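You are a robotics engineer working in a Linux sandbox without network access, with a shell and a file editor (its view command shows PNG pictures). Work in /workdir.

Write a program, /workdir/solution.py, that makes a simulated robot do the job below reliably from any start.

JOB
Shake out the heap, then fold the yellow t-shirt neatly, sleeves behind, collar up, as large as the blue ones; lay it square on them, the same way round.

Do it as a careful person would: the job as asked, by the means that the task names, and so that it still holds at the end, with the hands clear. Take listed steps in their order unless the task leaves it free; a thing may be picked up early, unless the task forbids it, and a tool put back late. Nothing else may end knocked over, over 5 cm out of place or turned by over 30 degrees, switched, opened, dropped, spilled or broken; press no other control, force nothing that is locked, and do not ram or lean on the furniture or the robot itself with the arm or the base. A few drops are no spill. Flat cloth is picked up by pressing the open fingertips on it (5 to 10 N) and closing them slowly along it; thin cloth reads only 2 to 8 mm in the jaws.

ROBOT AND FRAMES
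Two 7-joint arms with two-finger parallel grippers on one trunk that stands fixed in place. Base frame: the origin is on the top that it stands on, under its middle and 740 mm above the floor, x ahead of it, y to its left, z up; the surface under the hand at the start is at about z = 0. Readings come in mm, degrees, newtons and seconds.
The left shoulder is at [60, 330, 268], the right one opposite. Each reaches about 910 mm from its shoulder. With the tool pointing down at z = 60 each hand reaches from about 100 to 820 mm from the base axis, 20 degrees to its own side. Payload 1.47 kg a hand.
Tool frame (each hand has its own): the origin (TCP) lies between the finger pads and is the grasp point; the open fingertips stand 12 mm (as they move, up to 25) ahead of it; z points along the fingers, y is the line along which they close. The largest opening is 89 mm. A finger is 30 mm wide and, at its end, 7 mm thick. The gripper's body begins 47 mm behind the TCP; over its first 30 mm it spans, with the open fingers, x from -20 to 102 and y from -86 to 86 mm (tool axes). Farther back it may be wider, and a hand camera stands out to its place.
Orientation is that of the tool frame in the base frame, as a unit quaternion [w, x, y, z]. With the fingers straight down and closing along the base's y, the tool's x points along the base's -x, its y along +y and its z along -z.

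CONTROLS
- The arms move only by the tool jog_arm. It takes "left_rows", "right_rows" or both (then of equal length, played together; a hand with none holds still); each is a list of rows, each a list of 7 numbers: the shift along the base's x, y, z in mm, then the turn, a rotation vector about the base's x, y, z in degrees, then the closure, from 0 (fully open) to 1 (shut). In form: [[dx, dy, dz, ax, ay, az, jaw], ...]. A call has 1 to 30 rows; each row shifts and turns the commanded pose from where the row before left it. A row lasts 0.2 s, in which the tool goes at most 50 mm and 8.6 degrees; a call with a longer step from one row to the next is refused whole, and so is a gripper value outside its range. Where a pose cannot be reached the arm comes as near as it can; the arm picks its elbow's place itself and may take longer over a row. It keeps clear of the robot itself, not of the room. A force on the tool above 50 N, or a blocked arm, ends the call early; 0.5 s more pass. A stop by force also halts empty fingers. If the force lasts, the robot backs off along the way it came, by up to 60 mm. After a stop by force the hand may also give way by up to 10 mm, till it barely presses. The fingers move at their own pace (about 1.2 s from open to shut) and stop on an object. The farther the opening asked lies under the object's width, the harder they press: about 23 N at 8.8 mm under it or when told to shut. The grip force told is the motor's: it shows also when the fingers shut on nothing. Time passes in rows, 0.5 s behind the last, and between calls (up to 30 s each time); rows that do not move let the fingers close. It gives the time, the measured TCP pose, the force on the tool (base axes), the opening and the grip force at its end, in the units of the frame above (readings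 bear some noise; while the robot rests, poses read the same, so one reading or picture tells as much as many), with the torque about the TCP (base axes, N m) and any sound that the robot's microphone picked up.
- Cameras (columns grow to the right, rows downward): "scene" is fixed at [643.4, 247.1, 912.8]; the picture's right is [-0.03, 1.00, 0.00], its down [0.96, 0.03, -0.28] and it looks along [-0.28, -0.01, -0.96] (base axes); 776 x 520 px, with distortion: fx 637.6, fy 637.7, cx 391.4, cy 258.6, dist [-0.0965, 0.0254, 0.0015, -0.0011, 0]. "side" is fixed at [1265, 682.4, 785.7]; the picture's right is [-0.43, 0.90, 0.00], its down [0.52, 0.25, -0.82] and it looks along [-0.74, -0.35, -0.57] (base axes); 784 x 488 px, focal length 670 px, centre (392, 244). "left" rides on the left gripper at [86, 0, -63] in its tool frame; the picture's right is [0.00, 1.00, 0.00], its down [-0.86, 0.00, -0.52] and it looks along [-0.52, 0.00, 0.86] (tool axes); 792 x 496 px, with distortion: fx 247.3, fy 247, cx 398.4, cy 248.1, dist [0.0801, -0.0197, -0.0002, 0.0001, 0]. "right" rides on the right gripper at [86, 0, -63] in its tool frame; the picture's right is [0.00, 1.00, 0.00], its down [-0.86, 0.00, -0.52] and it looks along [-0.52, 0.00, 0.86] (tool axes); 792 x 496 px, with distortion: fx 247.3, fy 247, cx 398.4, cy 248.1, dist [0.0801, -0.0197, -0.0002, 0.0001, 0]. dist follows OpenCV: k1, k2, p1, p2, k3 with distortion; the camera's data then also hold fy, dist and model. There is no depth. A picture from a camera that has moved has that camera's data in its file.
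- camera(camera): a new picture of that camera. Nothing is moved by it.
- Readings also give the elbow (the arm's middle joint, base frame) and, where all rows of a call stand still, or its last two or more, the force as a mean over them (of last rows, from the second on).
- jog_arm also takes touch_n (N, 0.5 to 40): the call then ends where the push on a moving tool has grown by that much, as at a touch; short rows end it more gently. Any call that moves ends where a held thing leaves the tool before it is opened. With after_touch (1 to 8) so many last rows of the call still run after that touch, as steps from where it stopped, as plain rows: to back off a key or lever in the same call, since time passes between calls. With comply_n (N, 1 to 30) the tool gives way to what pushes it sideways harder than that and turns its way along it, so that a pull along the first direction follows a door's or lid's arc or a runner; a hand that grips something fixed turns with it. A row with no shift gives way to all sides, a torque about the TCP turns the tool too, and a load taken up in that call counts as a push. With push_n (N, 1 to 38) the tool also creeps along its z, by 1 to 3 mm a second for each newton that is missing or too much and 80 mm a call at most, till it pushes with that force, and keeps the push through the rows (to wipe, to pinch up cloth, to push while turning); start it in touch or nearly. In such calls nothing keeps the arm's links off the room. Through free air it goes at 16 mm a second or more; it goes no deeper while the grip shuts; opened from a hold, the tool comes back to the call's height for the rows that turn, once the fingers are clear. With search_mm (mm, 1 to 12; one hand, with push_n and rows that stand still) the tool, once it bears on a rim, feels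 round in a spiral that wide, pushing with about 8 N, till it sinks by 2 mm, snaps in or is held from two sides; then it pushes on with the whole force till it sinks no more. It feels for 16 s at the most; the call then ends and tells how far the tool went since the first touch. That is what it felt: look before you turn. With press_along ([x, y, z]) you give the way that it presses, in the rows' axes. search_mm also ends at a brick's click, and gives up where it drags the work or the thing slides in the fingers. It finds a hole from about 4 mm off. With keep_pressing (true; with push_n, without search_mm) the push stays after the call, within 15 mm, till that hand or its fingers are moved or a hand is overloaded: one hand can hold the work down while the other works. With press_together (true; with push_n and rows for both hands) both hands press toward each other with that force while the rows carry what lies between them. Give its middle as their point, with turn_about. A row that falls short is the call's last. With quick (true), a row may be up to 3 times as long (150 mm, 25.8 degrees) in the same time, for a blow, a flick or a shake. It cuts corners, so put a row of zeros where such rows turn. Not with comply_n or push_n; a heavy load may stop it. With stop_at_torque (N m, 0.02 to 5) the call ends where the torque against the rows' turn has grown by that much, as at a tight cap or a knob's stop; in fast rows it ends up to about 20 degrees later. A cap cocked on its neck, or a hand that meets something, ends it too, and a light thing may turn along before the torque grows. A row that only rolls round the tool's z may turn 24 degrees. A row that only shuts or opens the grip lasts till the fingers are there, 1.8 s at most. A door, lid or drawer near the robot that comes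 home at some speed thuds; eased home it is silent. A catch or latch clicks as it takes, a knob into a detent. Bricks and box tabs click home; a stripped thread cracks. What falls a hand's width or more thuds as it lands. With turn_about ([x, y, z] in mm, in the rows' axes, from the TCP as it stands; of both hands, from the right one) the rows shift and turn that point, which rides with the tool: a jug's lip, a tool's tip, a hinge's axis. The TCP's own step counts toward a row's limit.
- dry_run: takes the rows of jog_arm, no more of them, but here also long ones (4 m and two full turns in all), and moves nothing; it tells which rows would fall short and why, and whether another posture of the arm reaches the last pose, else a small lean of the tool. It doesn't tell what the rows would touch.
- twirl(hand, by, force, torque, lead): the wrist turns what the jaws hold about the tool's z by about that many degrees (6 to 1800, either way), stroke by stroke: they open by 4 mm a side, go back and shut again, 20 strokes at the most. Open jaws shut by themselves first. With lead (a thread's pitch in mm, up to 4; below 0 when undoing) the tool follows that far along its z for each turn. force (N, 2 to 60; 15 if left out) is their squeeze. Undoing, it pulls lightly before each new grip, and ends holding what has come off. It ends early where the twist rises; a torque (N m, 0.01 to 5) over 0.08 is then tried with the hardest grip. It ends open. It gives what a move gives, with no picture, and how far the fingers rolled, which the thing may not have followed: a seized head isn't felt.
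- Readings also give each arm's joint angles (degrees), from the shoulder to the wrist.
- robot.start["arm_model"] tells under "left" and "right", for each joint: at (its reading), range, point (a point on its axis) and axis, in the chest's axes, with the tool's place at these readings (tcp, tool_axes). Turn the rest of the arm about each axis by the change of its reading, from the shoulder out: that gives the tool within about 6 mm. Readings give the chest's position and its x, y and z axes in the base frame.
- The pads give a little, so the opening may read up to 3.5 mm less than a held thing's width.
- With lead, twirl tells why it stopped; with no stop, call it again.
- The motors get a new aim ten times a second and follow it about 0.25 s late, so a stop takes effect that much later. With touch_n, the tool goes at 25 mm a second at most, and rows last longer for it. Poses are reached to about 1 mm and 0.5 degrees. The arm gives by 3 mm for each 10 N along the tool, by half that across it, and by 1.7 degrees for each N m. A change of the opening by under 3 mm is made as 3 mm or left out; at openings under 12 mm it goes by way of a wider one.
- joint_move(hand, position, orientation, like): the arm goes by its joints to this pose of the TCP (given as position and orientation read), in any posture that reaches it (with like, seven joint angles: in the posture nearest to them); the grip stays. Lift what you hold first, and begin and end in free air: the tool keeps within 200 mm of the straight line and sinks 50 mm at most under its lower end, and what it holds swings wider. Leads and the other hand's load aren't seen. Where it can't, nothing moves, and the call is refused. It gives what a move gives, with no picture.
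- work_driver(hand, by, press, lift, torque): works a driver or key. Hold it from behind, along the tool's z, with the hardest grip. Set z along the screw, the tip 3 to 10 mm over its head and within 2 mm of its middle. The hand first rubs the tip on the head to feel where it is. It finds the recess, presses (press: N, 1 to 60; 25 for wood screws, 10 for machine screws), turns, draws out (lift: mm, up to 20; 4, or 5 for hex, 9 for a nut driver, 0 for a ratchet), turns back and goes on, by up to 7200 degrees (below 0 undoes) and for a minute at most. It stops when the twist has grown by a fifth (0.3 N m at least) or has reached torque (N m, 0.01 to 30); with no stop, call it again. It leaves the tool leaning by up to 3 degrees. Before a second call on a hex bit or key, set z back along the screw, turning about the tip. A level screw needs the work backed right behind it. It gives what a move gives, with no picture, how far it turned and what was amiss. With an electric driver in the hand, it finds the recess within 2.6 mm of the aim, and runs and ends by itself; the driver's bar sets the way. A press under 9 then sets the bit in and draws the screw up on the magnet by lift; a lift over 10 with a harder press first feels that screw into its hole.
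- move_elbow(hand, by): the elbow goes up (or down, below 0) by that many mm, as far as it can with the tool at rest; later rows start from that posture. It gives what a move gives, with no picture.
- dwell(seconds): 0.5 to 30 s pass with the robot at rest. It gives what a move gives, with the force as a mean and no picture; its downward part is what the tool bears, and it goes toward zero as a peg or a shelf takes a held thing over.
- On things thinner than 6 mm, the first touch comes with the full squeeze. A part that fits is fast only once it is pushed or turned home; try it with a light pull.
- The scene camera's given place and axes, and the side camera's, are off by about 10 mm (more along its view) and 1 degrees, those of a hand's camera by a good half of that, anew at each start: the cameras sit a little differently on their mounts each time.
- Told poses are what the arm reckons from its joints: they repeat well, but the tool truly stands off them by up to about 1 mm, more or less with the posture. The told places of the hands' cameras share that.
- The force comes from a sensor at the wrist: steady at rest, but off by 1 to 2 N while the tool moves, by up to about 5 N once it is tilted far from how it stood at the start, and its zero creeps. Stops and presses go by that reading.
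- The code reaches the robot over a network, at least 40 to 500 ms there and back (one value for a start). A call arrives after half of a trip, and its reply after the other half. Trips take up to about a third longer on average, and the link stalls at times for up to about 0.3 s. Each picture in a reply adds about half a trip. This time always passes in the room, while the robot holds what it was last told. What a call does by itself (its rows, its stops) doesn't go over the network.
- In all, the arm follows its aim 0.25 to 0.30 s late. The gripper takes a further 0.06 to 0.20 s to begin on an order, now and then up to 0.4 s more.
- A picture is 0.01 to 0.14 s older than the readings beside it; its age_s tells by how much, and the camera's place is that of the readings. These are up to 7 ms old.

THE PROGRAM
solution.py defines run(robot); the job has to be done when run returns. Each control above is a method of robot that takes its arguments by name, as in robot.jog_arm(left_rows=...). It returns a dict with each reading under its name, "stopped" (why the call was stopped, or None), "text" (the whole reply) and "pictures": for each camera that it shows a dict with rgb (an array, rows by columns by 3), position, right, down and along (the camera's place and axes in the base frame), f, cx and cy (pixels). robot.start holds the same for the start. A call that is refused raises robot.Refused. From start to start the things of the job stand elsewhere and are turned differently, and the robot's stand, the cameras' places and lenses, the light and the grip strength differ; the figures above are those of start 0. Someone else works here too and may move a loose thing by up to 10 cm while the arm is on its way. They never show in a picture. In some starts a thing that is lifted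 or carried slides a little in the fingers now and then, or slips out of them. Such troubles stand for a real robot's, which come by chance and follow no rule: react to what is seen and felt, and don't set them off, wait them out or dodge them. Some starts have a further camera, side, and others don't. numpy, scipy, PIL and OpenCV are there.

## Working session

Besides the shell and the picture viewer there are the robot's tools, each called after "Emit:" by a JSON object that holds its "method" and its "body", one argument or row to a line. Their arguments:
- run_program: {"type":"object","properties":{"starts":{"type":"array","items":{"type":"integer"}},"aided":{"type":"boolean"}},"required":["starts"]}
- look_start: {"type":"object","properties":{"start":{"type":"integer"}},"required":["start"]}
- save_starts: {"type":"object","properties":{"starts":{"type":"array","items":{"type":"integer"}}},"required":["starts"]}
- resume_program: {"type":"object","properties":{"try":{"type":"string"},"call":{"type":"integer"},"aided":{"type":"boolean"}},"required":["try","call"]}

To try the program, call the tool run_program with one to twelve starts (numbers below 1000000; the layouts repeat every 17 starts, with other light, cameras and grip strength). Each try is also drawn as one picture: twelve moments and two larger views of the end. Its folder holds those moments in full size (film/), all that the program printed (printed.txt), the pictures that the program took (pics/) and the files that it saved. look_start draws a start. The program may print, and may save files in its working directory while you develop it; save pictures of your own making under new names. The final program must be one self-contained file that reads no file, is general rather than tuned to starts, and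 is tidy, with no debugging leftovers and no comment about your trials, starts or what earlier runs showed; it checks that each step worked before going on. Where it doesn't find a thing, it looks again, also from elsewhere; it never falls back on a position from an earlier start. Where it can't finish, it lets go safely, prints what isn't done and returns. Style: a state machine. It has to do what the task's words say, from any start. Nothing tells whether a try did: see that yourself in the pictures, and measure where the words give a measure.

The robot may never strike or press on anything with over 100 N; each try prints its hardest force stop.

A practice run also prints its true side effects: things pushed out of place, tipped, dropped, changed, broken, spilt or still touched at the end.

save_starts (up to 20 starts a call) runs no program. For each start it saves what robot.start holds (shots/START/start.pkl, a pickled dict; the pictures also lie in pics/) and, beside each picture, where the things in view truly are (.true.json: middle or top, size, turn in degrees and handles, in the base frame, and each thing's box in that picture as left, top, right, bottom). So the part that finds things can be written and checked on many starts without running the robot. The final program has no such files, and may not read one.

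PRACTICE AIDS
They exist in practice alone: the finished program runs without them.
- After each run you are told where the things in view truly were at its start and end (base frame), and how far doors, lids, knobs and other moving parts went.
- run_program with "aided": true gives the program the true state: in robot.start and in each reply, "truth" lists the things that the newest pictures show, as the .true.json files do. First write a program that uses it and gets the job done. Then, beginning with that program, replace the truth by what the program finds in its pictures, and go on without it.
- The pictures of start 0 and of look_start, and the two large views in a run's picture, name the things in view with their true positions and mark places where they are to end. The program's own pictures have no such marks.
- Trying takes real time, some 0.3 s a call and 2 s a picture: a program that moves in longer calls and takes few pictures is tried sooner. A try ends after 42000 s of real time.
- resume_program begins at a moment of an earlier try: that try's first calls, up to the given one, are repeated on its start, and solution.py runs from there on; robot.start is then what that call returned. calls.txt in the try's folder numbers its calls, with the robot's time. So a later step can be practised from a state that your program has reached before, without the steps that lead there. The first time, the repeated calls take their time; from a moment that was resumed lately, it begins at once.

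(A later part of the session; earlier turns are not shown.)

```bash
cd /workdir; cat src/a_geom.py src/b_arm.py src/c_body.py
```

```text
import base64
import itertools
from enum import Enum

import cv2
import numpy as np
from scipy import ndimage as ndi
from scipy.optimize import least_squares
from scipy.spatial.transform import Rotation

HANDS = ("left", "right")
UP = np.array([0.0, 0.0, 1.0])
CORNERS = np.array([(-1, -1), (1, -1), (1, 1), (-1, 1)])


class Trouble(Exception):
    """A step did not work; the state machine looks again and goes on from what it sees."""


class NoWay(Trouble):
    """The arms cannot do a step where the shirt lies."""


class Unfinished(Exception):
    """The job cannot be finished."""


# ---------------------------------------------------------------- geometry

def other(hand):
    return "left" if hand == "right" else "right"


def norm(v):
    return np.linalg.norm(v, axis=-1)


def unit(v):
    v = np.asarray(v, float)
    return v / np.maximum(norm(v), 1e-9)[..., None]


def heading(degrees):
    """The level unit vector at this angle from the base's x."""
    a = np.radians(degrees)
    return np.stack([np.cos(a), np.sin(a), 0 * a], -1)


def bearing(v):
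    return np.degrees(np.arctan2(v[..., 1], v[..., 0]))


def wrap(degrees):
    return (degrees + 180) % 360 - 180


def at_height(p, z):
    return np.array([p[0], p[1], z], float)


def spin(rotvec):
    """Rotation matrices of rotation vectors (radians)."""
    rotvec = np.asarray(rotvec, float)
    return Rotation.from_rotvec(rotvec.reshape(-1, 3)).as_matrix().reshape(rotvec.shape + (3,))


def turn_between(a, b):
    """The rotation vectors that take frames a to frames b."""
    m = b @ np.swapaxes(a, -1, -2)
    return Rotation.from_matrix(m.reshape(-1, 3, 3)).as_rotvec().reshape(m.shape[:-1])


def tool_down(yaw, lean=0.0, toward=0.0):
    """Fingers down with the tool's x at this yaw, then leant so that they point toward a bearing."""
    x = heading(yaw)
    frame = np.stack([x, np.cross(-UP, x), 0 * x - UP], -1)
    return spin(np.radians(lean)[..., None] * np.cross(-UP, heading(toward))) @ frame


def segment_distance(p, a, b):
    a, b = np.asarray(a, float), np.asarray(b, float)
    t = np.clip((p - a) @ (b - a) / max((b - a) @ (b - a), 1e-9), 0, 1)
    return norm(p - a - t[..., None] * (b - a))


class Frame:
    """Level axes of a shirt: up points to its collar, side to the right of that. May stand for many at once."""

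    def __init__(self, origin, angle):
        self.origin, self.angle = np.asarray(origin, float) * [1, 1, 0], angle
        self.up, self.side = heading(angle), heading(angle - 90)

    def __getitem__(self, index):
        return Frame(self.origin[index], self.angle[index])

    def at(self, local):
        """The places of points given as (side, up)."""
        local = np.asarray(local, float)
        origin = self.origin if local.ndim == 1 else self.origin[..., None, :]
        return origin + local @ np.stack([self.side, self.up], -2)

    def local(self, points):
        offset = points - self.origin
        return np.stack([(offset * self.side).sum(-1), (offset * self.up).sum(-1)], -1)


class Box(Frame):
    """A folded shirt or a pile of them, with its origin in the middle; the size is width and length."""

    def __init__(self, origin, angle, size, height=0.0):
        super().__init__(origin, angle)
        self.size, self.height = np.array(size, float), height

    def __getitem__(self, index):
        return Box(self.origin[index], self.angle[index], self.size, self.height)

    def facing(self, angle):
        """The same rectangle, with that one of its four edges up which is nearest to the angle."""
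        quarters = round(wrap(angle - self.angle) / 90)
        return Box(self.origin, self.angle + 90 * quarters, np.roll(self.size, quarters), self.height)

    def toward(self, goal, share):
        """Where it is after a share of the arc to the goal, turning evenly about one point."""
        turn, chord = wrap(goal.angle - self.angle), goal.origin - self.origin
        length = norm(chord) * share * np.sinc(share * turn / 360) / np.sinc(turn / 360)
        shift = length[..., None] * heading(bearing(chord) + (share - 1) * turn / 2)
        return Box(self.origin + shift, self.angle + share * turn, self.size)

    def outside(self, points):
        beyond = np.abs(self.local(points)) - self.size / 2
        return norm(np.maximum(beyond, 0)) + np.minimum(beyond.max(-1), 0)

    def corners(self, margin=0.0):
        return self.at(CORNERS * (self.size / 2 + margin))


class View:
    """A picture with its camera's data."""

    def __init__(self, picture):
        self.rgb = picture["rgb"]
        self.position = np.array(picture["position"], float)
        self.axes = np.array([picture["right"], picture["down"], picture["along"]], float)
        self.lens = np.array([[picture["f"], 0, picture["cx"]],
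                              [0, picture.get("fy", picture["f"]), picture["cy"]], [0, 0, 1.0]])
        self.dist = np.array(picture.get("dist", np.zeros(5)), float)

    def pixels(self, local):
        """Pixels of points given in the camera's axes; far outside the picture where not in view."""
        z = np.maximum(local[..., 2], 1e-3)
        x, y = local[..., 0] / z, local[..., 1] / z
        r2 = np.minimum(x * x + y * y, 100)
        (fx, _, cx), (_, fy, cy) = self.lens[:2]
        k1, k2, p1, p2, k3 = self.dist
        gain = 1 + r2 * (k1 + r2 * (k2 + r2 * k3))
        u = fx * (x * gain + 2 * p1 * x * y + p2 * (r2 + 2 * x * x)) + cx
        v = fy * (y * gain + p1 * (r2 + 2 * y * y) + 2 * p2 * x * y) + cy
        ahead = (local[..., 2] > 1) & (r2 < 1.1 * (cx * cx + cy * cy) / fx ** 2 + 0.1)
        return np.where(ahead[..., None], np.stack([u, v], -1), -999).astype(np.float32)

    def project(self, points):
        return self.pixels((points - self.position) @ self.axes.T)

    def holds(self, pixels):
        return ((pixels > 2) & (pixels < np.array(self.rgb.shape[1::-1]) - 3)).all(-1)


# ---------------------------------------------------------------- the arms and the room

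# Spheres round the right arm standing upright: link, place from the shoulder, radius. The left is its mirror image.
LINK_SPHERES = np.array([
    (0, 0, 0, -225, 54), (0, 0, 0, -150, 46), (0, 0, 0, -70, 46), (0, 0, 15, 0, 50),
    (1, 0, 75, 0, 52), (1, 0, 80, 65, 50), (1, 0, 65, 135, 52), (1, 0, 0, 155, 48),
    (2, 10, 0, 225, 48), (2, 52, 15, 293, 48), (2, 52, -30, 293, 48),
    (3, 52, -80, 293, 48), (3, 15, -80, 345, 48), (3, -25, -60, 390, 48), (3, -25, 0, 400, 47),
    (4, -25, 0, 470, 44), (4, -25, -50, 555, 40), (4, -25, -55, 635, 42),
    (5, -25, 0, 635, 45), (5, -101, 0, 625, 48), (5, -101, 0, 700, 46)], float)
# A hand's place is that of its shut fingertips, this far ahead of the TCP.
TIP = 25.0
# Spheres round the gripper and its camera, in tool axes from the fingertips.
TOOL_SPHERES = np.array([(0, 0, -155, 52), (0, 0, -110, 48), (0, 52, -73, 30), (0, -52, -73, 30),
                         (86, 0, -88, 24), (-45, 0, -115, 25), (0, 0, -35, 22)], float)
RADII = np.r_[LINK_SPHERES[:, 4], TOOL_SPHERES[:, 3]]
SHOULDER, WRIST, GRIPPER = 8, 17, len(LINK_SPHERES)   # where these parts end or begin among the spheres
POLE = [((0, 0, 0), (0, 0, 60), 50), ((45, 0, 100), (-100, 0, 100), 32),
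        ((-5, 0, 120), (-160, 0, 780), 24), ((-110, -25, 825), (-110, 25, 825), 75)]
TUCKED = np.array([0, -42, 0, 156, 0, 66, 0])     # joint angles with the arm drawn in
TABLE_LENGTH, TABLE_DEPTH = 1430.0, 810.0
SHELF_DEPTH, SHELF_HEIGHT, SHELF_MARGIN = 300.0, 678.0, 30.0


class Arm:
    """Kinematics of one arm, for many postures at once (radians)."""

    def __init__(self, model, chest, mirrored):
        self.at = np.radians(model["at"])
        self.limits = np.radians(model["range"])
        self.points = np.array(model["point"]) + chest
        self.axes = unit(model["axis"])
        self.base = at_height(self.points[0], 0)
        self.tool = Rotation.from_matrix(np.array(model["tool_axes"]).T).as_matrix()
        self.tip = np.array(model["tcp"]) + chest + TIP * self.tool[:, 2]
        self.cross = np.array([np.cross(np.eye(3), a) for a in self.axes])
        self.cross2 = self.cross @ self.cross
        turns, shifts = self.chain(np.zeros((1, 7)))
        link = LINK_SPHERES[:, 0].astype(int)
        upright = self.points[0] + LINK_SPHERES[:, 1:4] * [1, -1 if mirrored else 1, 1]
        self.link = np.r_[link, np.full(len(TOOL_SPHERES), 6)]
        self.centres = np.r_[np.einsum("sab,sa->sb", turns[0, link], upright - shifts[0, link]),
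                             self.tip + TOOL_SPHERES[:, :3] @ self.tool.T]

    def chain(self, q):
        d = (q - self.at)[..., None, None]
        turns = np.eye(3) + np.sin(d) * self.cross + (1 - np.cos(d)) * self.cross2
        shifts = self.points[..., None] - turns @ self.points[..., None]
        for j in range(1, 7):
            shifts[:, j] = shifts[:, j - 1] + turns[:, j - 1] @ shifts[:, j]
            turns[:, j] = turns[:, j - 1] @ turns[:, j]
        return turns, shifts[..., 0]

    def pose(self, q):
        turns, shifts = self.chain(q)
        return turns[:, 6] @ self.tip + shifts[:, 6], turns[:, 6] @ self.tool

    def spheres(self, q):
        turns, shifts = self.chain(q)
        return np.einsum("nsab,sb->nsa", turns[:, self.link], self.centres) + shifts[:, self.link]

    def follow(self, q, position, frame, steps):
        """Go toward tool poses with the least joint motion, as the arm's controller does. Also gives the miss."""
        for _ in range(steps):
            turns, shifts = self.chain(q)
            tip = turns[:, 6] @ self.tip + shifts[:, 6]
            axes = (turns @ self.axes[..., None])[..., 0]
            levers = tip[:, None] - (turns @ self.points[..., None])[..., 0] - shifts
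            jacobian = np.concatenate([np.cross(axes, levers), 200 * axes], 2)
            m = frame @ np.swapaxes(turns[:, 6] @ self.tool, 1, 2)
            twist = np.stack([m[:, 2, 1] - m[:, 1, 2], m[:, 0, 2] - m[:, 2, 0], m[:, 1, 0] - m[:, 0, 1]], 1) / 2
            angle = np.arctan2(norm(twist), (np.einsum("nii->n", m) - 1) / 2)
            error = np.c_[position - tip, 200 * unit(twist) * angle[:, None]]
            gram = np.swapaxes(jacobian, 1, 2) @ jacobian + 30 * np.eye(6)
            dq = (jacobian @ np.linalg.solve(gram, error[..., None]))[..., 0]
            dq *= np.minimum(1, 0.5 / np.maximum(np.abs(dq).max(1), 1e-9))[:, None]
            q = np.clip(q + dq, self.limits[:, 0], self.limits[:, 1])
        return q, norm(error)

    def postures(self, position, frame, swivel):
        """An elbow-up posture for each tool pose, with the elbow swung out by about so much. Also gives the miss."""
        wrist = position - 272 * frame[:, :, 2] - self.points[0]
        around = np.arctan2(wrist[:, 1], wrist[:, 0])
        reach = np.clip(norm(wrist) - 50, 120, 620)
        hand = self.axes[0, 2]
        q = np.zeros((len(position), 7))
        q[:, 2] = swivel
        q[:, 0] = hand * around - 0.7 * q[:, 2]
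        q[:, 3] = 0.4 + np.arccos((reach ** 2 - 298 ** 2 - 351 ** 2) / (2 * 298 * 351))
        q[:, 1] = np.arctan2(norm(wrist[:, :2]), wrist[:, 2]) - 0.5 * q[:, 3]
        q[:, 5] = np.pi - q[:, 1] - q[:, 3]
        twist = turn_between(self.pose(q)[1], frame)
        q[:, 6] = -hand * twist[:, 2]
        return self.follow(np.clip(q, self.limits[:, 0], self.limits[:, 1]), position, frame, 14)


class Room:
    """The table, with a wall and shelves along one side, a wall at one end and a fan off the other."""

    def __init__(self, angle, end, wall):
        self.axes = np.array([heading(angle), heading(angle + 90), UP])   # to the free end, to the wall, up
        self.end, self.wall = end, wall
        self.pile = None

    def on_table(self, points):
        """How far inside the table's outline the points lie."""
        u, v = points @ self.axes[0] - self.end, points @ self.axes[1] - self.wall
        return np.minimum(np.minimum(-u, u + TABLE_LENGTH), np.minimum(-v, v + TABLE_DEPTH))

    def from_walls(self, points):
        return np.minimum(self.wall - points @ self.axes[1], points @ self.axes[0] - self.end + TABLE_LENGTH)

    def ground(self, points):
        """The height at which cloth would lie at these points: it drapes down from the pile."""
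        if self.pile is None:
            return 0 * points[..., 0]
        return self.pile.height * np.clip(0.85 - self.pile.outside(points) / 50, 0, 1)

    def gaps(self, centres):
        """The gap between each sphere of an arm and the nearest fixed thing."""
        u, v, z = np.moveaxis(centres @ self.axes.T - [self.end, self.wall, 0], -1, 0)
        beside, below = np.maximum(-SHELF_DEPTH - v, 0), np.maximum(SHELF_HEIGHT - z, 0)
        shelf = np.sqrt(beside ** 2 + below ** 2 + np.maximum(u - 10, 0) ** 2)
        along = np.maximum(np.minimum(np.abs(u + 215), np.abs(u + TABLE_LENGTH - 215)) - 25, 0)
        bracket = np.sqrt(along ** 2 + np.maximum(-255 - v, 0) ** 2 + np.maximum(SHELF_HEIGHT - 25 - z, 0) ** 2)
        fan = np.sqrt((u - 470) ** 2 + (v + 420) ** 2 + (z - 250) ** 2) - 260
        gap = np.minimum.reduce([shelf - SHELF_MARGIN, bracket - SHELF_MARGIN / 2, fan, -v, u + TABLE_LENGTH])
        for a, b, radius in POLE:
            gap = np.minimum(gap, segment_distance(centres, a, b) - radius)
        floor = np.hypot(z - self.ground(centres), np.minimum(self.on_table(centres), 0))
        gap[..., SHOULDER:-1] = np.minimum(gap, floor + 12)[..., SHOULDER:-1]
        return gap - RADII


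def sphere_gaps(a, a_radii, b, b_radii):
    """For each sphere of a, the gap to the nearest of b."""
    squares = (a * a).sum(-1)[..., None] + (b * b).sum(-1)[..., None, :] - 2 * a @ np.swapaxes(b, -1, -2)
    return (np.sqrt(np.maximum(squares, 0)) - b_radii).min(-1) - a_radii


def easy_lean(away):
    """How far the tool had best lean outward at points this far from its arm's foot: more where high or far."""
    radius, z = norm(away[..., :2]), away[..., 2]
    return np.maximum(np.clip((z - 200) * 0.22, 0, 75) * np.clip((radius - 220) / 250, 0, 1),
                      np.clip((np.hypot(radius, 0.5 * z) - 660) * 0.27, 0, 70))


class Planner:
    """Finds postures and paths that keep the arms off the room, the pole and each other."""

    def __init__(self, arms, room):
        self.arms, self.room = arms, room
        self.rng = np.random.default_rng(0)
        # What stays of an arm wherever it is moved aside: its column and the room round its shoulder.
        rank = np.arange(len(RADII))
        column = np.where(rank[:, None] < 4, UP * (45 + 70 * rank[:, None]),
                          55 * heading(60.0 * rank) + UP * (270 + 60 * ((rank[:, None] - 4) // 6)))
        self.columns = {hand: arm.base + column for hand, arm in arms.items()}

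    def clearance(self, hand, q, others=None):
        """The least gap in each posture; others are the other arm's spheres."""
        centres = self.arms[hand].spheres(q)
        gap = self.room.gaps(centres)[:, 4:].min(1)
        own = sphere_gaps(centres[:, WRIST:], RADII[WRIST:], centres[:, :SHOULDER + 1], RADII[:SHOULDER + 1])
        gap = np.minimum(gap, own.min(1) + 5)
        if others is not None:
            gap = np.minimum(gap, sphere_gaps(centres, RADII, others, RADII).min(1))
        return gap

    def strain(self, hand, q, miss, others=None):
        """Under 1 for a posture with room to spare, over 10 for one that will not do."""
        limits = self.arms[hand].limits
        spare = np.degrees(np.minimum(q - limits[:, 0], limits[:, 1] - q)).min(1)
        gap = self.clearance(hand, q, others)
        return (np.maximum(40 - gap, 0) / 9) ** 2 + (np.maximum(10 - spare, 0) / 2.5) ** 2 + np.maximum(miss - 3, 0)

    def roll(self, hand, q, positions, frames, others=None):
        """Follow key poses (paths, keys, ...) from postures q. Gives the worst strain and the postures at the keys."""
        arm = self.arms[hand]
        worst = np.zeros(len(q))
        visited = [q]
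        for k in range(1, positions.shape[1]):
            shift, turn = positions[:, k] - positions[:, k - 1], turn_between(frames[:, k - 1], frames[:, k])
            parts = int(np.clip(max(np.median(norm(shift)) / 70, np.median(norm(turn)) / 0.3), 0, 7)) + 1
            for t in np.arange(1, parts + 1) / parts:
                q, miss = arm.follow(q, positions[:, k - 1] + t * shift, spin(t * turn) @ frames[:, k - 1], 3)
                near = others if others is None or others.ndim == 2 else others[k - 1] + t * (others[k] - others[k - 1])
                worst = np.maximum(worst, self.strain(hand, q, miss, near))
            visited.append(q)
        return worst, np.stack(visited, 1)

    def shape(self, hand, keys, others, rounds=7, count=72):
        """Choose the tool's frames along a path, within what each key allows, and the posture to begin in."""
        arm = self.arms[hand]
        positions = np.array([key.position for key in keys])
        yaws = np.array([key.yaw for key in keys])
        loose = np.array([[key.roll, key.pitch, key.swing] for key in keys])
        wanted = np.array([key.frame() for key in keys])
        easy = easy_lean(positions - arm.base)[:, None] * heading(bearing(positions - arm.base) - 90)
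        mean = np.clip(np.einsum("kab,ka->kb", tool_down(yaws), easy), -loose, loose)
        spread = np.minimum(loose, 50) * 0.5
        best = None
        for attempt in range(rounds):
            drift = self.rng.normal(size=(count, 1, 3)) * 0.7 + self.rng.normal(size=(count, len(keys), 3)) * 0.6
            drift[:8] = 0
            offsets = np.clip(mean + spread * drift, -loose, loose)
            if best is not None:
                offsets[0] = best[3]
            axes = np.radians(offsets[..., None, :]) * tool_down(yaws)
            frames = spin(axes[..., 2]) @ spin(axes[..., 0] + axes[..., 1]) @ wanted
            if best is None:
                q, miss = arm.postures(np.tile(positions[0], (count, 1)), frames[:, 0], 0.55 * self.rng.normal(size=count))
            else:
                q = best[2][0] + 0.25 * self.rng.normal(size=(count, 7)) * (np.arange(count) > 0)[:, None]
                q, miss = arm.follow(q, positions[0], frames[:, 0], 7)
            worst, visited = self.roll(hand, q, np.tile(positions, (count, 1, 1)), frames, others)
            worst += np.maximum(miss - 3, 0)
            cost = (worst + 1.5 * ((offsets / np.maximum(loose, 1)) ** 2).mean(1).sum(1)
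                    + 0.25 * np.abs(np.diff(visited, axis=1)).max(2).sum(1) + 0.3 * np.abs(visited[:, 0, 2]))
            order = np.argsort(cost)
            best = worst[order[0]], frames[order[0]], visited[order[0]], offsets[order[0]], cost[order[0]]
            mean = offsets[order[:8]].mean(0)
            spread = 0.5 * spread + 0.6 * offsets[order[:8]].std(0)
            if (attempt >= 2 and best[0] < 0.7) or (attempt >= 2 and best[0] > 400 / attempt):
                break
        return Course(hand, keys, best[1], best[2], best[0], best[4])

    def tucked(self, hand):
        """A posture with the arm drawn in and turned to where it has room."""
        q = np.radians(TUCKED + self.rng.normal(size=(12, 7)) * [50, 5, 5, 4, 5, 10, 30])
        return q[self.clearance(hand, q, self.columns[other(hand)]).argmax()]

    def route(self, hand, start, goal, others, floor):
        """Postures that lead from start to goal by straight joint moves, the hand staying above floor.
        Among the postures tried on the way are some with the arm tucked in, to turn past the pole."""
        arm = self.arms[hand]
        ends = np.array([start, goal])
        at_ends = self.clearance(hand, ends, others)
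        floor = min(floor, arm.pose(ends)[0][:, 2].min() - 15)

        def roomy(q):
            """Only near a tight start or goal may the arm be as tight as there."""
            least = (at_ends - 3 + 25 * np.abs(q[:, None] - ends).max(2)).min(1)
            return self.clearance(hand, q, others) > np.minimum(least, 22)

        def free(a, b):
            q = (a[:, None] + np.linspace(0, 1, 22)[:, None] * (b - a)[:, None]).reshape(-1, 7)
            ok = roomy(q) & (arm.pose(q)[0][:, 2] > floor)
            return ok.reshape(len(a), -1).all(1)

        if free(ends[:1], ends[1:])[0]:
            return [goal]
        trees = [[[start]], [[goal]]]
        for attempt in range(14):
            mix = self.rng.uniform(-0.1, 1.1, size=(150, 7))
            via = start + mix * (goal - start) + self.rng.normal(size=(150, 7)) * (0.2 + 0.06 * attempt)
            if attempt:
                via[:60, 1:6] = np.radians(TUCKED[1:6] + self.rng.normal(size=(60, 5)) * [12, 12, 9, 15, 20])
                via[:30, 0] = ends[np.arange(30) % 2, 0] + 0.15 * self.rng.normal(size=30)
            via = np.clip(via, arm.limits[:, 0] + 0.1, arm.limits[:, 1] - 0.1)
            via = via[roomy(via)]
            if not len(via):
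                continue
            links = []
            for tree in trees:
                tips = np.array([branch[-1] for branch in tree])
                nearest = np.abs(via[:, None] - tips).max(2).argmin(1)
                links.append((nearest, free(tips[nearest], via)))
            both = np.flatnonzero(links[0][1] & links[1][1])
            if len(both):
                paths = [trees[0][links[0][0][i]] + [via[i]] + trees[1][links[1][0][i]][::-1] for i in both]
                path = min(paths, key=lambda path: np.abs(np.diff(path, axis=0)).max(1).sum())
                short = [start]
                while len(path) > 1:
                    reached = free(np.tile(path[0], (len(path) - 1, 1)), np.array(path[1:]))
                    path = path[1 + max(np.flatnonzero(reached), default=0):]
                    short.append(path[0])
                return short[1:]
            for tree, (nearest, ok) in zip(trees, links):
                tree += [tree[nearest[i]] + [via[i]] for i in np.flatnonzero(ok)[:25]]
        return None


class Key:
    """A key point of a hand's path. The tool points down at a yaw and leans along a level vector, in degrees.
    The planner may add as much turn about the tool's x (roll), y (pitch) and z (swing) as given."""

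    def __init__(self, position, yaw, roll, pitch, swing, lean=0 * UP):
        self.position, self.yaw = np.array(position, float), float(yaw)
        self.roll, self.pitch, self.swing, self.lean = roll, pitch, swing, lean

    def frame(self):
        return tool_down(self.yaw, norm(self.lean), bearing(self.lean))


class Course:
    """A planned path: its keys with the tool's frame and the arm's posture at each."""

    def __init__(self, hand, keys, frames, postures, strain, cost):
        self.hand, self.frames, self.postures, self.strain, self.cost = hand, frames, postures, strain, cost
        self.positions = np.array([key.position for key in keys])
        self.ok = strain < 10

    def pose(self, index):
        """The tool's pose at a key, or part of the way on to the next."""
        key, share = int(index), index % 1
        if not share:
            return self.positions[key], self.frames[key]
        return (self.positions[key] + share * (self.positions[key + 1] - self.positions[key]),
                spin(share * turn_between(self.frames[key], self.frames[key + 1])) @ self.frames[key])


# ---------------------------------------------------------------- the controls

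WIDEST = 89.0


def each(value, hand):
    return value[hand] if isinstance(value, dict) else value


def poses(courses, index):
    return {hand: course.pose(index) for hand, course in courses.items()}


class Body:
    """The robot's controls with its newest readings."""

    def __init__(self, robot):
        self.robot, self.now = robot, robot.start
        chest = np.array(robot.start["chest position"], float)
        self.arms = {hand: Arm(robot.start["arm_model"][hand], chest, hand == "left") for hand in HANDS}
        self.opening = {hand: WIDEST for hand in HANDS}

    def call(self, control, **arguments):
        self.now = getattr(self.robot, control)(**arguments)
        return self.now

    def look(self, camera):
        return View(self.robot.camera(camera=camera)["pictures"][camera])

    def pose(self, hand):
        w, x, y, z = self.now[hand + "_orientation"]
        frame = Rotation.from_quat([x, y, z, w]).as_matrix()
        return self.now[hand + "_position"] + TIP * frame[:, 2], frame

    def posture(self, hand):
        return np.radians(self.now[hand + "_joint angles"])

    def spheres(self, hand):
        return self.arms[hand].spheres(self.posture(hand)[None])[0]

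    def width(self, hand):
        return self.now[hand + "_width"]

    def swing(self, hand, goal, splits=3):
        """Go straight by the joints to a posture, in pieces that keep the tool near a straight line."""
        start = self.posture(hand)
        if np.abs(goal - start).max() < 0.02:
            return
        steps = np.linspace(0, 1, 13)[:, None]
        path, frames = self.arms[hand].pose(start + steps * (goal - start))
        direct = (segment_distance(path, path[0], path[-1]).max() < 150
                  and path[:, 2].min() > min(path[0, 2], path[-1, 2]) - 35)
        if direct or not splits:
            x, y, z, w = Rotation.from_matrix(frames[-1]).as_quat()
            try:
                reply = self.call("joint_move", hand=hand, position=(path[-1] - TIP * frames[-1, :, 2]).tolist(),
                                  orientation=[float(w), float(x), float(y), float(z)],
                                  like=np.degrees(goal).tolist())
            except self.robot.Refused:
                if not splits:
                    Rows(self, [hand]).to({hand: (path[-1], frames[-1])}).play()
                    return
            else:
                if reply["stopped"]:
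                    raise Trouble(f"the {hand} arm was stopped: {reply['stopped']}")
                return
        self.swing(hand, (start + goal) / 2, splits - 1)
        self.swing(hand, goal, splits - 1)


class Rows:
    """Rows for one hand or both, built from poses and then played."""

    def __init__(self, body, hands):
        self.body = body
        self.poses = {hand: body.pose(hand) for hand in hands}
        self.opening = {hand: body.opening[hand] for hand in hands}
        self.rows = {hand: [] for hand in hands}

    def to(self, poses, speed=240.0, opening=None, least=1):
        """Go to the poses at a speed in mm/s, the jaws going evenly to an opening, or each to its own."""
        shifts = {hand: place - self.poses[hand][0] - TIP * (frame - self.poses[hand][1])[:, 2]
                  for hand, (place, frame) in poses.items()}
        turns = {hand: np.degrees(turn_between(self.poses[hand][1], poses[hand][1])) for hand in poses}
        count = max(least, *(int(np.ceil(max(norm(shifts[hand]) * 5 / speed, norm(turns[hand]) / max(8.2, speed / 30))))
                             for hand in poses))
        for hand in poses:
            goal = self.opening[hand] if opening is None else each(opening, hand)
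            for gap in np.linspace(self.opening[hand], goal, count + 1)[1:]:
                self.rows[hand].append(np.r_[shifts[hand] / count, turns[hand] / count, 1 - gap / WIDEST])
            self.poses[hand], self.opening[hand] = poses[hand], goal
        return self

    def by(self, shift, speed=240.0, opening=None, least=1):
        """Shift all hands alike, or each by its own shift."""
        return self.to({hand: (place + each(shift, hand), frame) for hand, (place, frame) in self.poses.items()},
                       speed, opening, least)

    def along(self, courses, keys, speed):
        for key in keys:
            self.to(poses(courses, key), speed)
        return self

    def rest(self, count):
        return self.by(np.zeros(3), least=count)

    def play(self, **options):
        rows = {hand: np.array(rows) for hand, rows in self.rows.items()}
        for first in range(0, len(next(iter(rows.values()))), 30):
            part = {hand: rows[hand][first:first + 30] for hand in rows}
            if any(norm(r[:, :3]).max() > 49.9 or norm(r[:, 3:6]).max() > 8.5 for r in part.values()):
                options["quick"] = True
            reply = self.body.call("jog_arm", **{hand + "_rows": part[hand].tolist() for hand in part}, **options)
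            for hand in part:
                reached = part[hand][-1, 6] == part[hand][0, 6] or not reply["stopped"]
                self.body.opening[hand] = (1 - part[hand][-1, 6]) * WIDEST if reached else self.body.width(hand)
            if reply["stopped"] and "touch_n" not in options:
                raise Trouble(f"the move was stopped: {reply['stopped']}")
            if reply["stopped"]:
                return
        for hand, (place, _) in self.poses.items():
            if "push_n" not in options and norm(self.body.pose(hand)[0] - place) > 45:
                raise Trouble(f"the {hand} hand did not get where it was sent")
```

```bash
cd /workdir; cat src/e_moves.py
```

```text
# ---------------------------------------------------------------- moving the hands

PINCH_FORCE, TAUT = 7.0, 3.5
HOVER = 105.0
STEEPEST = 54.0             # the most that the tool may lean in a pinch


class Reach:
    """A coarse table of how hard it is for a hand to be at a place, with its best lean."""
    LEVELS = np.array([5, 140, 280, 420, 560, 700])
    LINE = np.arange(-960, 961, 40.0)

    def __init__(self, planner, hand):
        arm = planner.arms[hand]
        self.base = arm.base
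        cells = np.stack(np.meshgrid(self.LINE, self.LINE, self.LEVELS, indexing="ij"), -1)
        near = (norm(cells[..., :2]) < 960) & (planner.room.on_table(cells + arm.base) > -330)
        away = cells[near]
        costs = np.full(len(away), 40.0)
        for extra, swivel in ((0, 0), (25, 0), (-25, 0), (0, 0.6), (0, -0.6), (0, 1.1), (0, -1.1)):
            hard = (costs > 2) & (norm(away) < (850 if swivel else 1200))
            low, around = away[hard, 2] < 100, bearing(away[hard])
            lean = np.minimum(easy_lean(away[hard]) + extra, np.where(low, STEEPEST, 90))
            q, miss = arm.postures(away[hard] + arm.base, tool_down(around, lean, around), swivel)
            strain = planner.strain(hand, q, miss, planner.columns[other(hand)])
            costs[hard] = np.minimum(costs[hard], strain + (lean / np.where(low, 25, 70)) ** 2 + 2 * swivel ** 2)
        self.costs = np.full(near.shape, 40.0)
        self.costs[near] = np.minimum(costs + (np.maximum(240 - norm(away[:, :2]), 0) / 55) ** 2, 40)

    def cost(self, points):
        x, y, z = np.moveaxis(points - self.base, -1, 0)
        index = [(x - self.LINE[0]) / 40, (y - self.LINE[0]) / 40, np.interp(z, self.LEVELS, range(len(self.LEVELS)))]
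        return ndi.map_coordinates(self.costs, np.reshape(index, (3, -1)), order=1, mode="nearest").reshape(x.shape)

    def path_cost(self, paths):
        """The worst cost along paths (..., stages, 3); the arm cannot sweep through the pole."""
        away = paths - self.base
        beside, beyond = away @ np.cross(UP, -self.base) > 0, away @ unit(-self.base) > norm(self.base) - 40
        swept = (beside[..., 1:] != beside[..., :-1]) & (beyond[..., 1:] | beyond[..., :-1])
        return self.cost(paths).max(-1) + 40 * swept.any(-1)

    def bones(self, points):
        """Roughly where the arm is, from the upper arm to the gripper, with its hand at these points."""
        away, shoulder = points - self.base, self.base + 268 * UP
        lean = np.radians(easy_lean(away))[..., None]
        back = np.cos(lean) * UP - np.sin(lean) * unit(away * [1, 1, 0])
        wrist = points + 272 * back
        span = wrist - shoulder
        rise = np.sqrt(np.maximum(345 ** 2 - norm(span) ** 2 / 4, 0))[..., None]
        elbow = shoulder + 0.46 * span + rise * unit(UP - unit(span) * unit(span)[..., 2:])
        return np.stack([(shoulder + elbow) / 2, elbow, (2 * elbow + wrist) / 3, (elbow + 2 * wrist) / 3, wrist,
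                         points + 170 * back, points + 70 * back], -2)


class Grip:
    """A pinch near an edge: the point under the inner finger, which stays where it is, and the way out to the edge."""

    def __init__(self, held, outward, opening, play=10.0):
        self.held, self.outward, self.opening, self.play = held, unit(at_height(outward, 0)), opening, play
        self.middle = self.held + self.outward * opening / 2

    def yaws(self, base):
        """The tool's yaws that close the jaws across the edge, the easier first. A tool that has to lean
        far must close across its lean instead, so that both fingers touch."""
        radial = bearing(self.held - base)
        turn = wrap(2 * (bearing(self.outward) + 90 - radial)) / 2
        allowed = np.interp(easy_lean(self.middle - base), [3, 15, 35], [90, 45, 12])
        if allowed < 90:
            return [radial + np.clip(turn, -allowed, allowed)]
        return [radial + turn, radial + turn - np.copysign(180, turn)]

    def keys(self, yaw, base):
        pitch = min(22 + easy_lean(self.middle - base), STEEPEST)
        return [Key(self.middle + UP * HOVER, yaw, 12, pitch + 10, self.play + 10), Key(self.middle, yaw, 0, pitch, self.play)]


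def lean_apart(keys):
    """Where two hands come close, point their fingers toward each other so that the wrists have room."""
    for pair in zip(*keys.values()) if len(keys) == 2 else ():
        for key, partner in (pair, pair[::-1]):
            toward = (partner.position - key.position) * [1, 1, 0]
            lean = np.clip((230 - norm(toward)) / 5, 0, 18) * unit(toward)
            key.lean = key.lean + (lean if key.roll else (lean @ heading(key.yaw)) * heading(key.yaw))


class Handler:
    """Moves the hands about, looks with them, pinches cloth and lets it go."""

    def __init__(self, body, room):
        self.body, self.room = body, room
        self.planner = Planner(body.arms, room)
        self.rng = self.planner.rng
        self.reach = {hand: Reach(self.planner, hand) for hand in HANDS}
        self.bases = {hand: arm.base for hand, arm in body.arms.items()}
        self.posts = [(np.zeros(3), 46.0)] + [(base, 52.0) for base in self.bases.values()]
        self.stance = None      # the postures of the last look

    def free(self, points, overlap=0.0):
        """How far the points lie from the walls and the robot's feet, and from the table's edges and the pile,
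        which they may overlap by so much."""
        gaps = [norm((points - post)[..., :2]) - radius - 12 for post, radius in self.posts]
        return np.minimum.reduce(gaps + [self.room.from_walls(points), self.room.on_table(points) + 0.7 * overlap,
                                         self.room.pile.outside(points) + overlap])

    def pair_cost(self, left, right):
        """How hard it is for the two hands to go along these paths (..., stages, 3) without the arms meeting."""
        cost = np.array(self.reach["left"].path_cost(left) + self.reach["right"].path_cost(right))
        near = cost < 40
        left, right = self.reach["left"].bones(left[near]), self.reach["right"].bones(right[near])
        cost[near] += (np.maximum(175 - sphere_gaps(left, 0, right, 0).min((1, 2)), 0) / 20) ** 2
        return cost

    # ---- going about with empty hands

    def steps(self, goals):
        """Joint moves that bring the hands to these postures in turn; where they block each other, one steps aside."""
        body, planner = self.body, self.planner

        def orders():
            yield list(goals.items())
            yield list(goals.items())[::-1]
            for hand in HANDS * 3:
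                busy = np.linspace(body.posture(other(hand)), goals[other(hand)], 5)
                refuge = self.aside(hand, busy, False)
                if refuge is not None:
                    yield [(hand, refuge), (other(hand), goals[other(hand)]), (hand, goals[hand])]
            for hand, last in zip(HANDS * 4, np.repeat(HANDS * 2, 2)):
                yield [*((arm, planner.tucked(arm)) for arm in (hand, other(hand))),
                       *((arm, goals[arm]) for arm in (other(last), last))]

        for order in orders():
            stands = {hand: body.posture(hand) for hand in HANDS}
            steps = []
            for hand, goal in order:
                if np.abs(goal - stands[hand]).max() < 0.02:
                    continue
                others = body.arms[other(hand)].spheres(stands[other(hand)][None])[0]
                clear = planner.clearance(hand, goal[None], others)[0] > 4
                route = planner.route(hand, stands[hand], goal, others, HOVER) if clear else None
                if route is None:
                    break
                steps += [(hand, posture) for posture in route]
                stands[hand] = goal
            else:
                return steps
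        raise Trouble("there is no free way for the arms")

    def travel(self, goals):
        """Bring empty hands to these postures, planning anew where an arm comes out otherwise than asked."""
        goals = {**{hand: self.body.posture(hand) for hand in HANDS}, **goals}
        for _ in range(4):
            for hand, posture in self.steps(goals):
                self.body.swing(hand, posture)
                arrived = posture is goals[hand] or np.array_equal(posture, goals[hand])
                if arrived:
                    goals[hand] = self.body.posture(hand)
                if np.abs(self.body.posture(hand) - posture).max() > 0.2:
                    break
            else:
                return
        raise Trouble("the arms do not take the postures asked")

    def resting(self, hand, count):
        """Postures in which an empty hand may wait, its present one first, and their misses."""
        arm, rng = self.body.arms[hand], self.rng
        around = rng.uniform(-150, 150, count)
        places = arm.base + heading(around) * rng.uniform(220, 500, (count, 1)) + UP * rng.uniform(180, 310, (count, 1))
        q, miss = arm.postures(places, tool_down(around + rng.uniform(-60, 60, count)), rng.normal(0, 0.3, count))
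        q[0], miss[0] = self.body.posture(hand), 0
        return q, miss

    def aside(self, hand, postures, carrying=True):
        """A posture for an idle hand, clear of the other arm in these postures and of what hangs from it; or None."""
        arm, now = self.body.arms[hand], self.body.posture(hand)
        q, miss = self.resting(hand, 250)
        busy = self.body.arms[other(hand)].spheres(np.r_[postures, (postures[1:] + postures[:-1]) / 2])[:, 4:]
        cloth = np.array([at_height(p, z) for p in busy[:, -1] for z in np.arange(0, p[2], 130)])
        centres = arm.spheres(q)[:, 4:]
        gap = sphere_gaps(centres, RADII[4:], busy.reshape(-1, 3), np.tile(RADII[4:], len(busy))).min(1)
        brush = sphere_gaps(centres, RADII[4:], cloth, 0).min(1) if carrying else np.inf
        strain = self.planner.strain(hand, q, miss)
        cost = strain + (np.maximum(70 - gap, 0) / 20) ** 2 + (np.maximum(150 - brush, 0) / 50) ** 2 + self.effort(now, q)
        cost[0] -= 1
        best = cost.argmin()
        return q[best] if gap[best] > 20 and strain[best] < 10 else None

    @staticmethod
    def effort(start, goals):
        """How far the postures are from the start; swinging the whole arm round counts most, above all past the pole."""
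        past_pole = (goals[..., 0] + 0.7 * goals[..., 2] > 1.85) != (start[0] + 0.7 * start[2] > 1.85)
        return 0.5 * np.abs(goals - start).max(-1) + 0.8 * (goals[..., 0] - start[0]) ** 2 + 4 * past_pole

    def lookout(self, hand, points, weights, others, watcher=None):
        """A posture in which the hand's camera sees the most of the points, from as steeply above as can be."""
        arm, count = self.body.arms[hand], 260
        middle = np.average(points, 0, weights + 1e-6)
        size = np.clip(norm(points - middle).max(), 170, 330)
        eyes = middle + self.rng.normal(size=(count, 3)) * [130, 130, 0]
        eyes += (arm.base - middle) * self.rng.uniform(0, 0.7, (count, 1)) ** 2
        eyes[:, 2] = size * self.rng.uniform(1.15, 1.9, count).clip(260 / size, 600 / size)
        level = tool_down(bearing(eyes - arm.base) + self.rng.uniform(-130, 130, count))
        aim = unit(middle + self.rng.normal(size=(count, 3)) * [40, 40, 0] - eyes)
        pivot = np.cross(level @ unit([-0.33, 0, 0.94]), aim)
        frames = spin(unit(pivot) * np.arcsin(norm(pivot))[:, None]) @ level
        places = eyes - frames @ CAMERA_PLACE
        q, miss = arm.postures(places, frames, self.rng.normal(0, 0.3, count))
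        if watcher is not None:
            # The second arm may as well stay where it is, or step aside, if it cannot see more.
            q[:40], miss[:40] = self.resting(hand, 40)
            places[:40], frames[:40] = arm.pose(q[:40])
            eyes = places + frames @ CAMERA_PLACE
        centres = arm.spheres(q)
        local = (points - eyes[:, None]) @ frames @ CAMERA_AXES.T
        seen = (np.abs(local[..., 0]) < 1.35 * local[..., 2]) & (np.abs(local[..., 1]) < 0.9 * local[..., 2])
        seen &= unhidden(eyes, points, own_blinds(centres, places, frames))
        seen &= unhidden(eyes, points, np.r_[POLE_SPHERES, with_radii(others, RADII + 12)])
        steep = np.abs(unit(eyes[:, None] - points)[..., 2])
        strain = self.planner.strain(hand, q, miss, others)
        cost = (strain + 100 * (strain > 5) + 0.5 * self.effort(self.body.posture(hand), q)
                + 12 * np.average(1 - seen * steep ** 1.5, 1, weights + 1e-6) + 30 * (places[:, 2] < 175))
        if watcher is not None:
            eye, watched = watcher
            cost += 25 * (~unhidden(np.tile(eye, (count, 1)), watched, with_radii(centres, RADII + 20))).mean(1)
        best = cost.argmin()
        return cost[best], q[best], eyes[best], seen[best]

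    def view(self, camera):
        """A new picture, with the spheres that may hide things in it."""
        view = self.body.look(camera)
        view.blinds = np.concatenate([POLE_SPHERES] + [
            own_blinds(self.body.spheres(hand), *self.body.pose(hand)) if hand == camera
            else with_radii(self.body.spheres(hand), RADII + 14) for hand in HANDS])
        return view

    def survey(self, points):
        """Views of the points from both hands and from the scene camera, the best first."""
        points = points[self.rng.permutation(len(points))[:90]]
        ones = np.ones(len(points))
        for _ in range(5):
            found = {hand: self.lookout(hand, points, ones, self.planner.columns[other(hand)]) for hand in HANDS}
            first = min(HANDS, key=lambda hand: found[hand][0])
            _, posture, eye, seen = found[first]
            others = self.body.arms[first].spheres(posture[None])[0]
            cost, second = self.lookout(other(first), points, ones + 5 * ~seen, others, (eye, points))[:2]
            if cost < 100:
                return self.views_from({other(first): second, first: posture})
        raise Trouble("the hands find no place to look from")

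    def views_from(self, stance):
        """The views with the arms in these postures; that of the arm named last comes first."""
        self.travel(stance)
        self.stance = stance
        return [self.view(camera) for camera in (*reversed(stance), "scene")]

    # ---- pinching and carrying

    def plan(self, keys):
        """Courses along the keys of one hand or both, or None."""
        lean_apart(keys)
        for order in [list(keys), list(keys)[::-1]][:len(keys)]:
            courses, others = {}, self.planner.columns[other(order[0])]
            if len(keys) == 2:
                others = np.array([np.r_[others[:GRIPPER], key.position + TOOL_SPHERES[:, :3] @ key.frame().T]
                                   for key in keys[order[1]]])
            for hand in order:
                courses[hand] = self.planner.shape(hand, keys[hand], others)
                if not courses[hand].ok:
                    break
                others = self.body.arms[hand].spheres(courses[hand].postures)
            else:
                return courses
            if len(courses) == 1:
                return None
        return None

    def plan_any(self, options, keys_for):
        """The best grips and courses among options, which hold a grip and its aim for each hand; or None."""
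        found = []
        for option in options:
            grips = {hand: grip for hand, (grip, _) in option.items()}
            for yaws in itertools.product(*(grip.yaws(self.bases[hand]) for hand, grip in grips.items())):
                courses = self.plan({hand: keys_for(*option[hand], yaw, self.bases[hand]) for hand, yaw in zip(option, yaws)})
                if courses:
                    found.append((sum(course.cost for course in courses.values()), grips, courses))
            if found:
                return min(found, key=lambda plan: plan[0])[1:]
        return None

    def hands_for(self, jobs):
        """Ways to give one or two jobs, each a grip and its aim, to the hands: the easier first, with its cost."""
        places = np.array([[grip.middle] for grip, _ in jobs])
        if len(jobs) == 1:
            ways = [(self.reach[hand].path_cost(places[0]), {hand: jobs[0]}) for hand in HANDS]
        else:
            ways = zip(self.pair_cost(places, places[::-1]), (dict(zip(HANDS, jobs)), dict(zip(HANDS, jobs[::-1]))))
        return sorted((way for way in ways if way[0] < 38), key=lambda way: way[0])

    def approach(self, courses):
        """Bring the hands to the courses' first key, and an idle one out of the way."""
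        goals = {hand: course.postures[0] for hand, course in courses.items()}
        if len(courses) == 1:
            (hand, course), = courses.items()
            goals = {other(hand): self.aside(other(hand), course.postures), **goals}
            if goals[other(hand)] is None:
                raise Trouble("there is no place for the idle arm")
        self.travel(goals)
        if not self.can_follow(courses, 0):
            raise Trouble("the arms cannot do the move from the postures they took")

    def can_follow(self, courses, first):
        """Whether the arms can go on from where they are through the courses' keys from this one on."""
        others = None
        for hand, course in courses.items():
            positions, frames = (np.r_[[now], keys[first:]] for now, keys in zip(self.body.pose(hand), (course.positions, course.frames)))
            strain, postures = self.planner.roll(hand, self.body.posture(hand)[None], positions[None], frames[None], others)
            if strain[0] > 14:
                return False
            others = self.body.arms[hand].spheres(postures[0])
        return True

    def pinch(self, grips, courses):
        """Come down to the courses' second key and pinch the cloth up."""
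        down, openings = poses(courses, 1), {hand: grip.opening for hand, grip in grips.items()}
        near = {hand: (place + 42 * UP, frame) for hand, (place, frame) in down.items()}
        Rows(self.body, courses).to(near, 150, openings, 4).by(-34 * UP, 90).play()
        inward = {hand: frame[:, 1] * (frame[:, 1] @ (grips[hand].held - place)) * 0.8 for hand, (place, frame) in down.items()}
        (Rows(self.body, courses).rest(3).by(inward, opening=7.0, least=5).by(0 * UP, opening=0.0)
         .play(push_n=PINCH_FORCE, press_along=[0, 0, -1]))
        self.check_hold(courses)

    def stretch(self, courses, key):
        """Move the hands apart toward a key till the cloth is taut, and narrow the courses to that span.
        If the arms cannot go on so close together, one of them lets go."""
        rows = Rows(self.body, courses)
        rows.by({hand: course.positions[key] - course.positions[key - 1] for hand, course in courses.items()}, 50)
        rows.play(touch_n=TAUT)
        span = norm(self.body.pose("left")[0] - self.body.pose("right")[0]) - 8 * bool(self.body.now["stopped"])
        planned = {hand: course.positions for hand, course in courses.items()}
        middle = sum(planned.values()) / 2
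        for hand, course in courses.items():
            course.positions = middle + unit(planned[hand] - middle) * span / 2
        if not self.can_follow(courses, key):
            Rows(self.body, [min(HANDS, key=self.body.width)]).by(0 * UP, opening=40.0).play()
            for hand, course in courses.items():
                course.positions = planned[hand]

    def check_hold(self, hands):
        for hand in hands:
            if self.body.width(hand) < 1.0:
                raise Trouble(f"the {hand} hand holds no cloth")

    def let_go(self, courses):
        """Open a little, stroke the pinched cloth flat on the way to the last key but one, and leave by the last."""
        gap = max(self.body.width(hand) for hand in courses) + 24
        (Rows(self.body, courses).by(0.6 * UP, opening=gap, least=2).by(0.4 * UP)
         .to(poses(courses, -2), 120).to(poses(courses, -1), 250).by(10 * UP, opening=WIDEST).play())

    def let_go_anywhere(self):
        """After a trouble: lower what hangs from the hands, open them and rise clear of the table."""
        body = self.body
        busy = [hand for hand in HANDS if body.opening[hand] < WIDEST - 5 or body.pose(hand)[0][2] < HOVER - 15]
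        if not busy:
            return
        for lowering in (True, False):
            places = {hand: body.pose(hand)[0] for hand in busy}
            shifts = {hand: self.vertical(hand, HOVER + 25 - z if (z > HOVER + 25) == lowering else 0.0)
                      for hand, (_, _, z) in places.items()}
            if lowering:
                Rows(body, busy).by(shifts).by(3 * UP, opening=60.0, least=4).play()
            else:
                Rows(body, busy).by(shifts, 150).by(3 * UP, opening=WIDEST, least=2).play()

    def vertical(self, hand, wanted):
        """As much of a shift straight up or down as the arm has room for."""
        place, frame = self.body.pose(hand)
        posture, others = self.body.posture(hand)[None], self.body.spheres(other(hand))
        allowed = max(self.planner.strain(hand, posture, 0, others)[0] + 2, 12)
        shares = np.linspace(0, 1, 6)
        positions = place + shares[:, None, None] * np.array([0 * UP, wanted * UP])
        worst = self.planner.roll(hand, np.repeat(posture, 6, 0), positions, np.tile(frame, (6, 2, 1, 1)), others)[0]
        return np.max(shares[worst < allowed], initial=0) * wanted * UP
```

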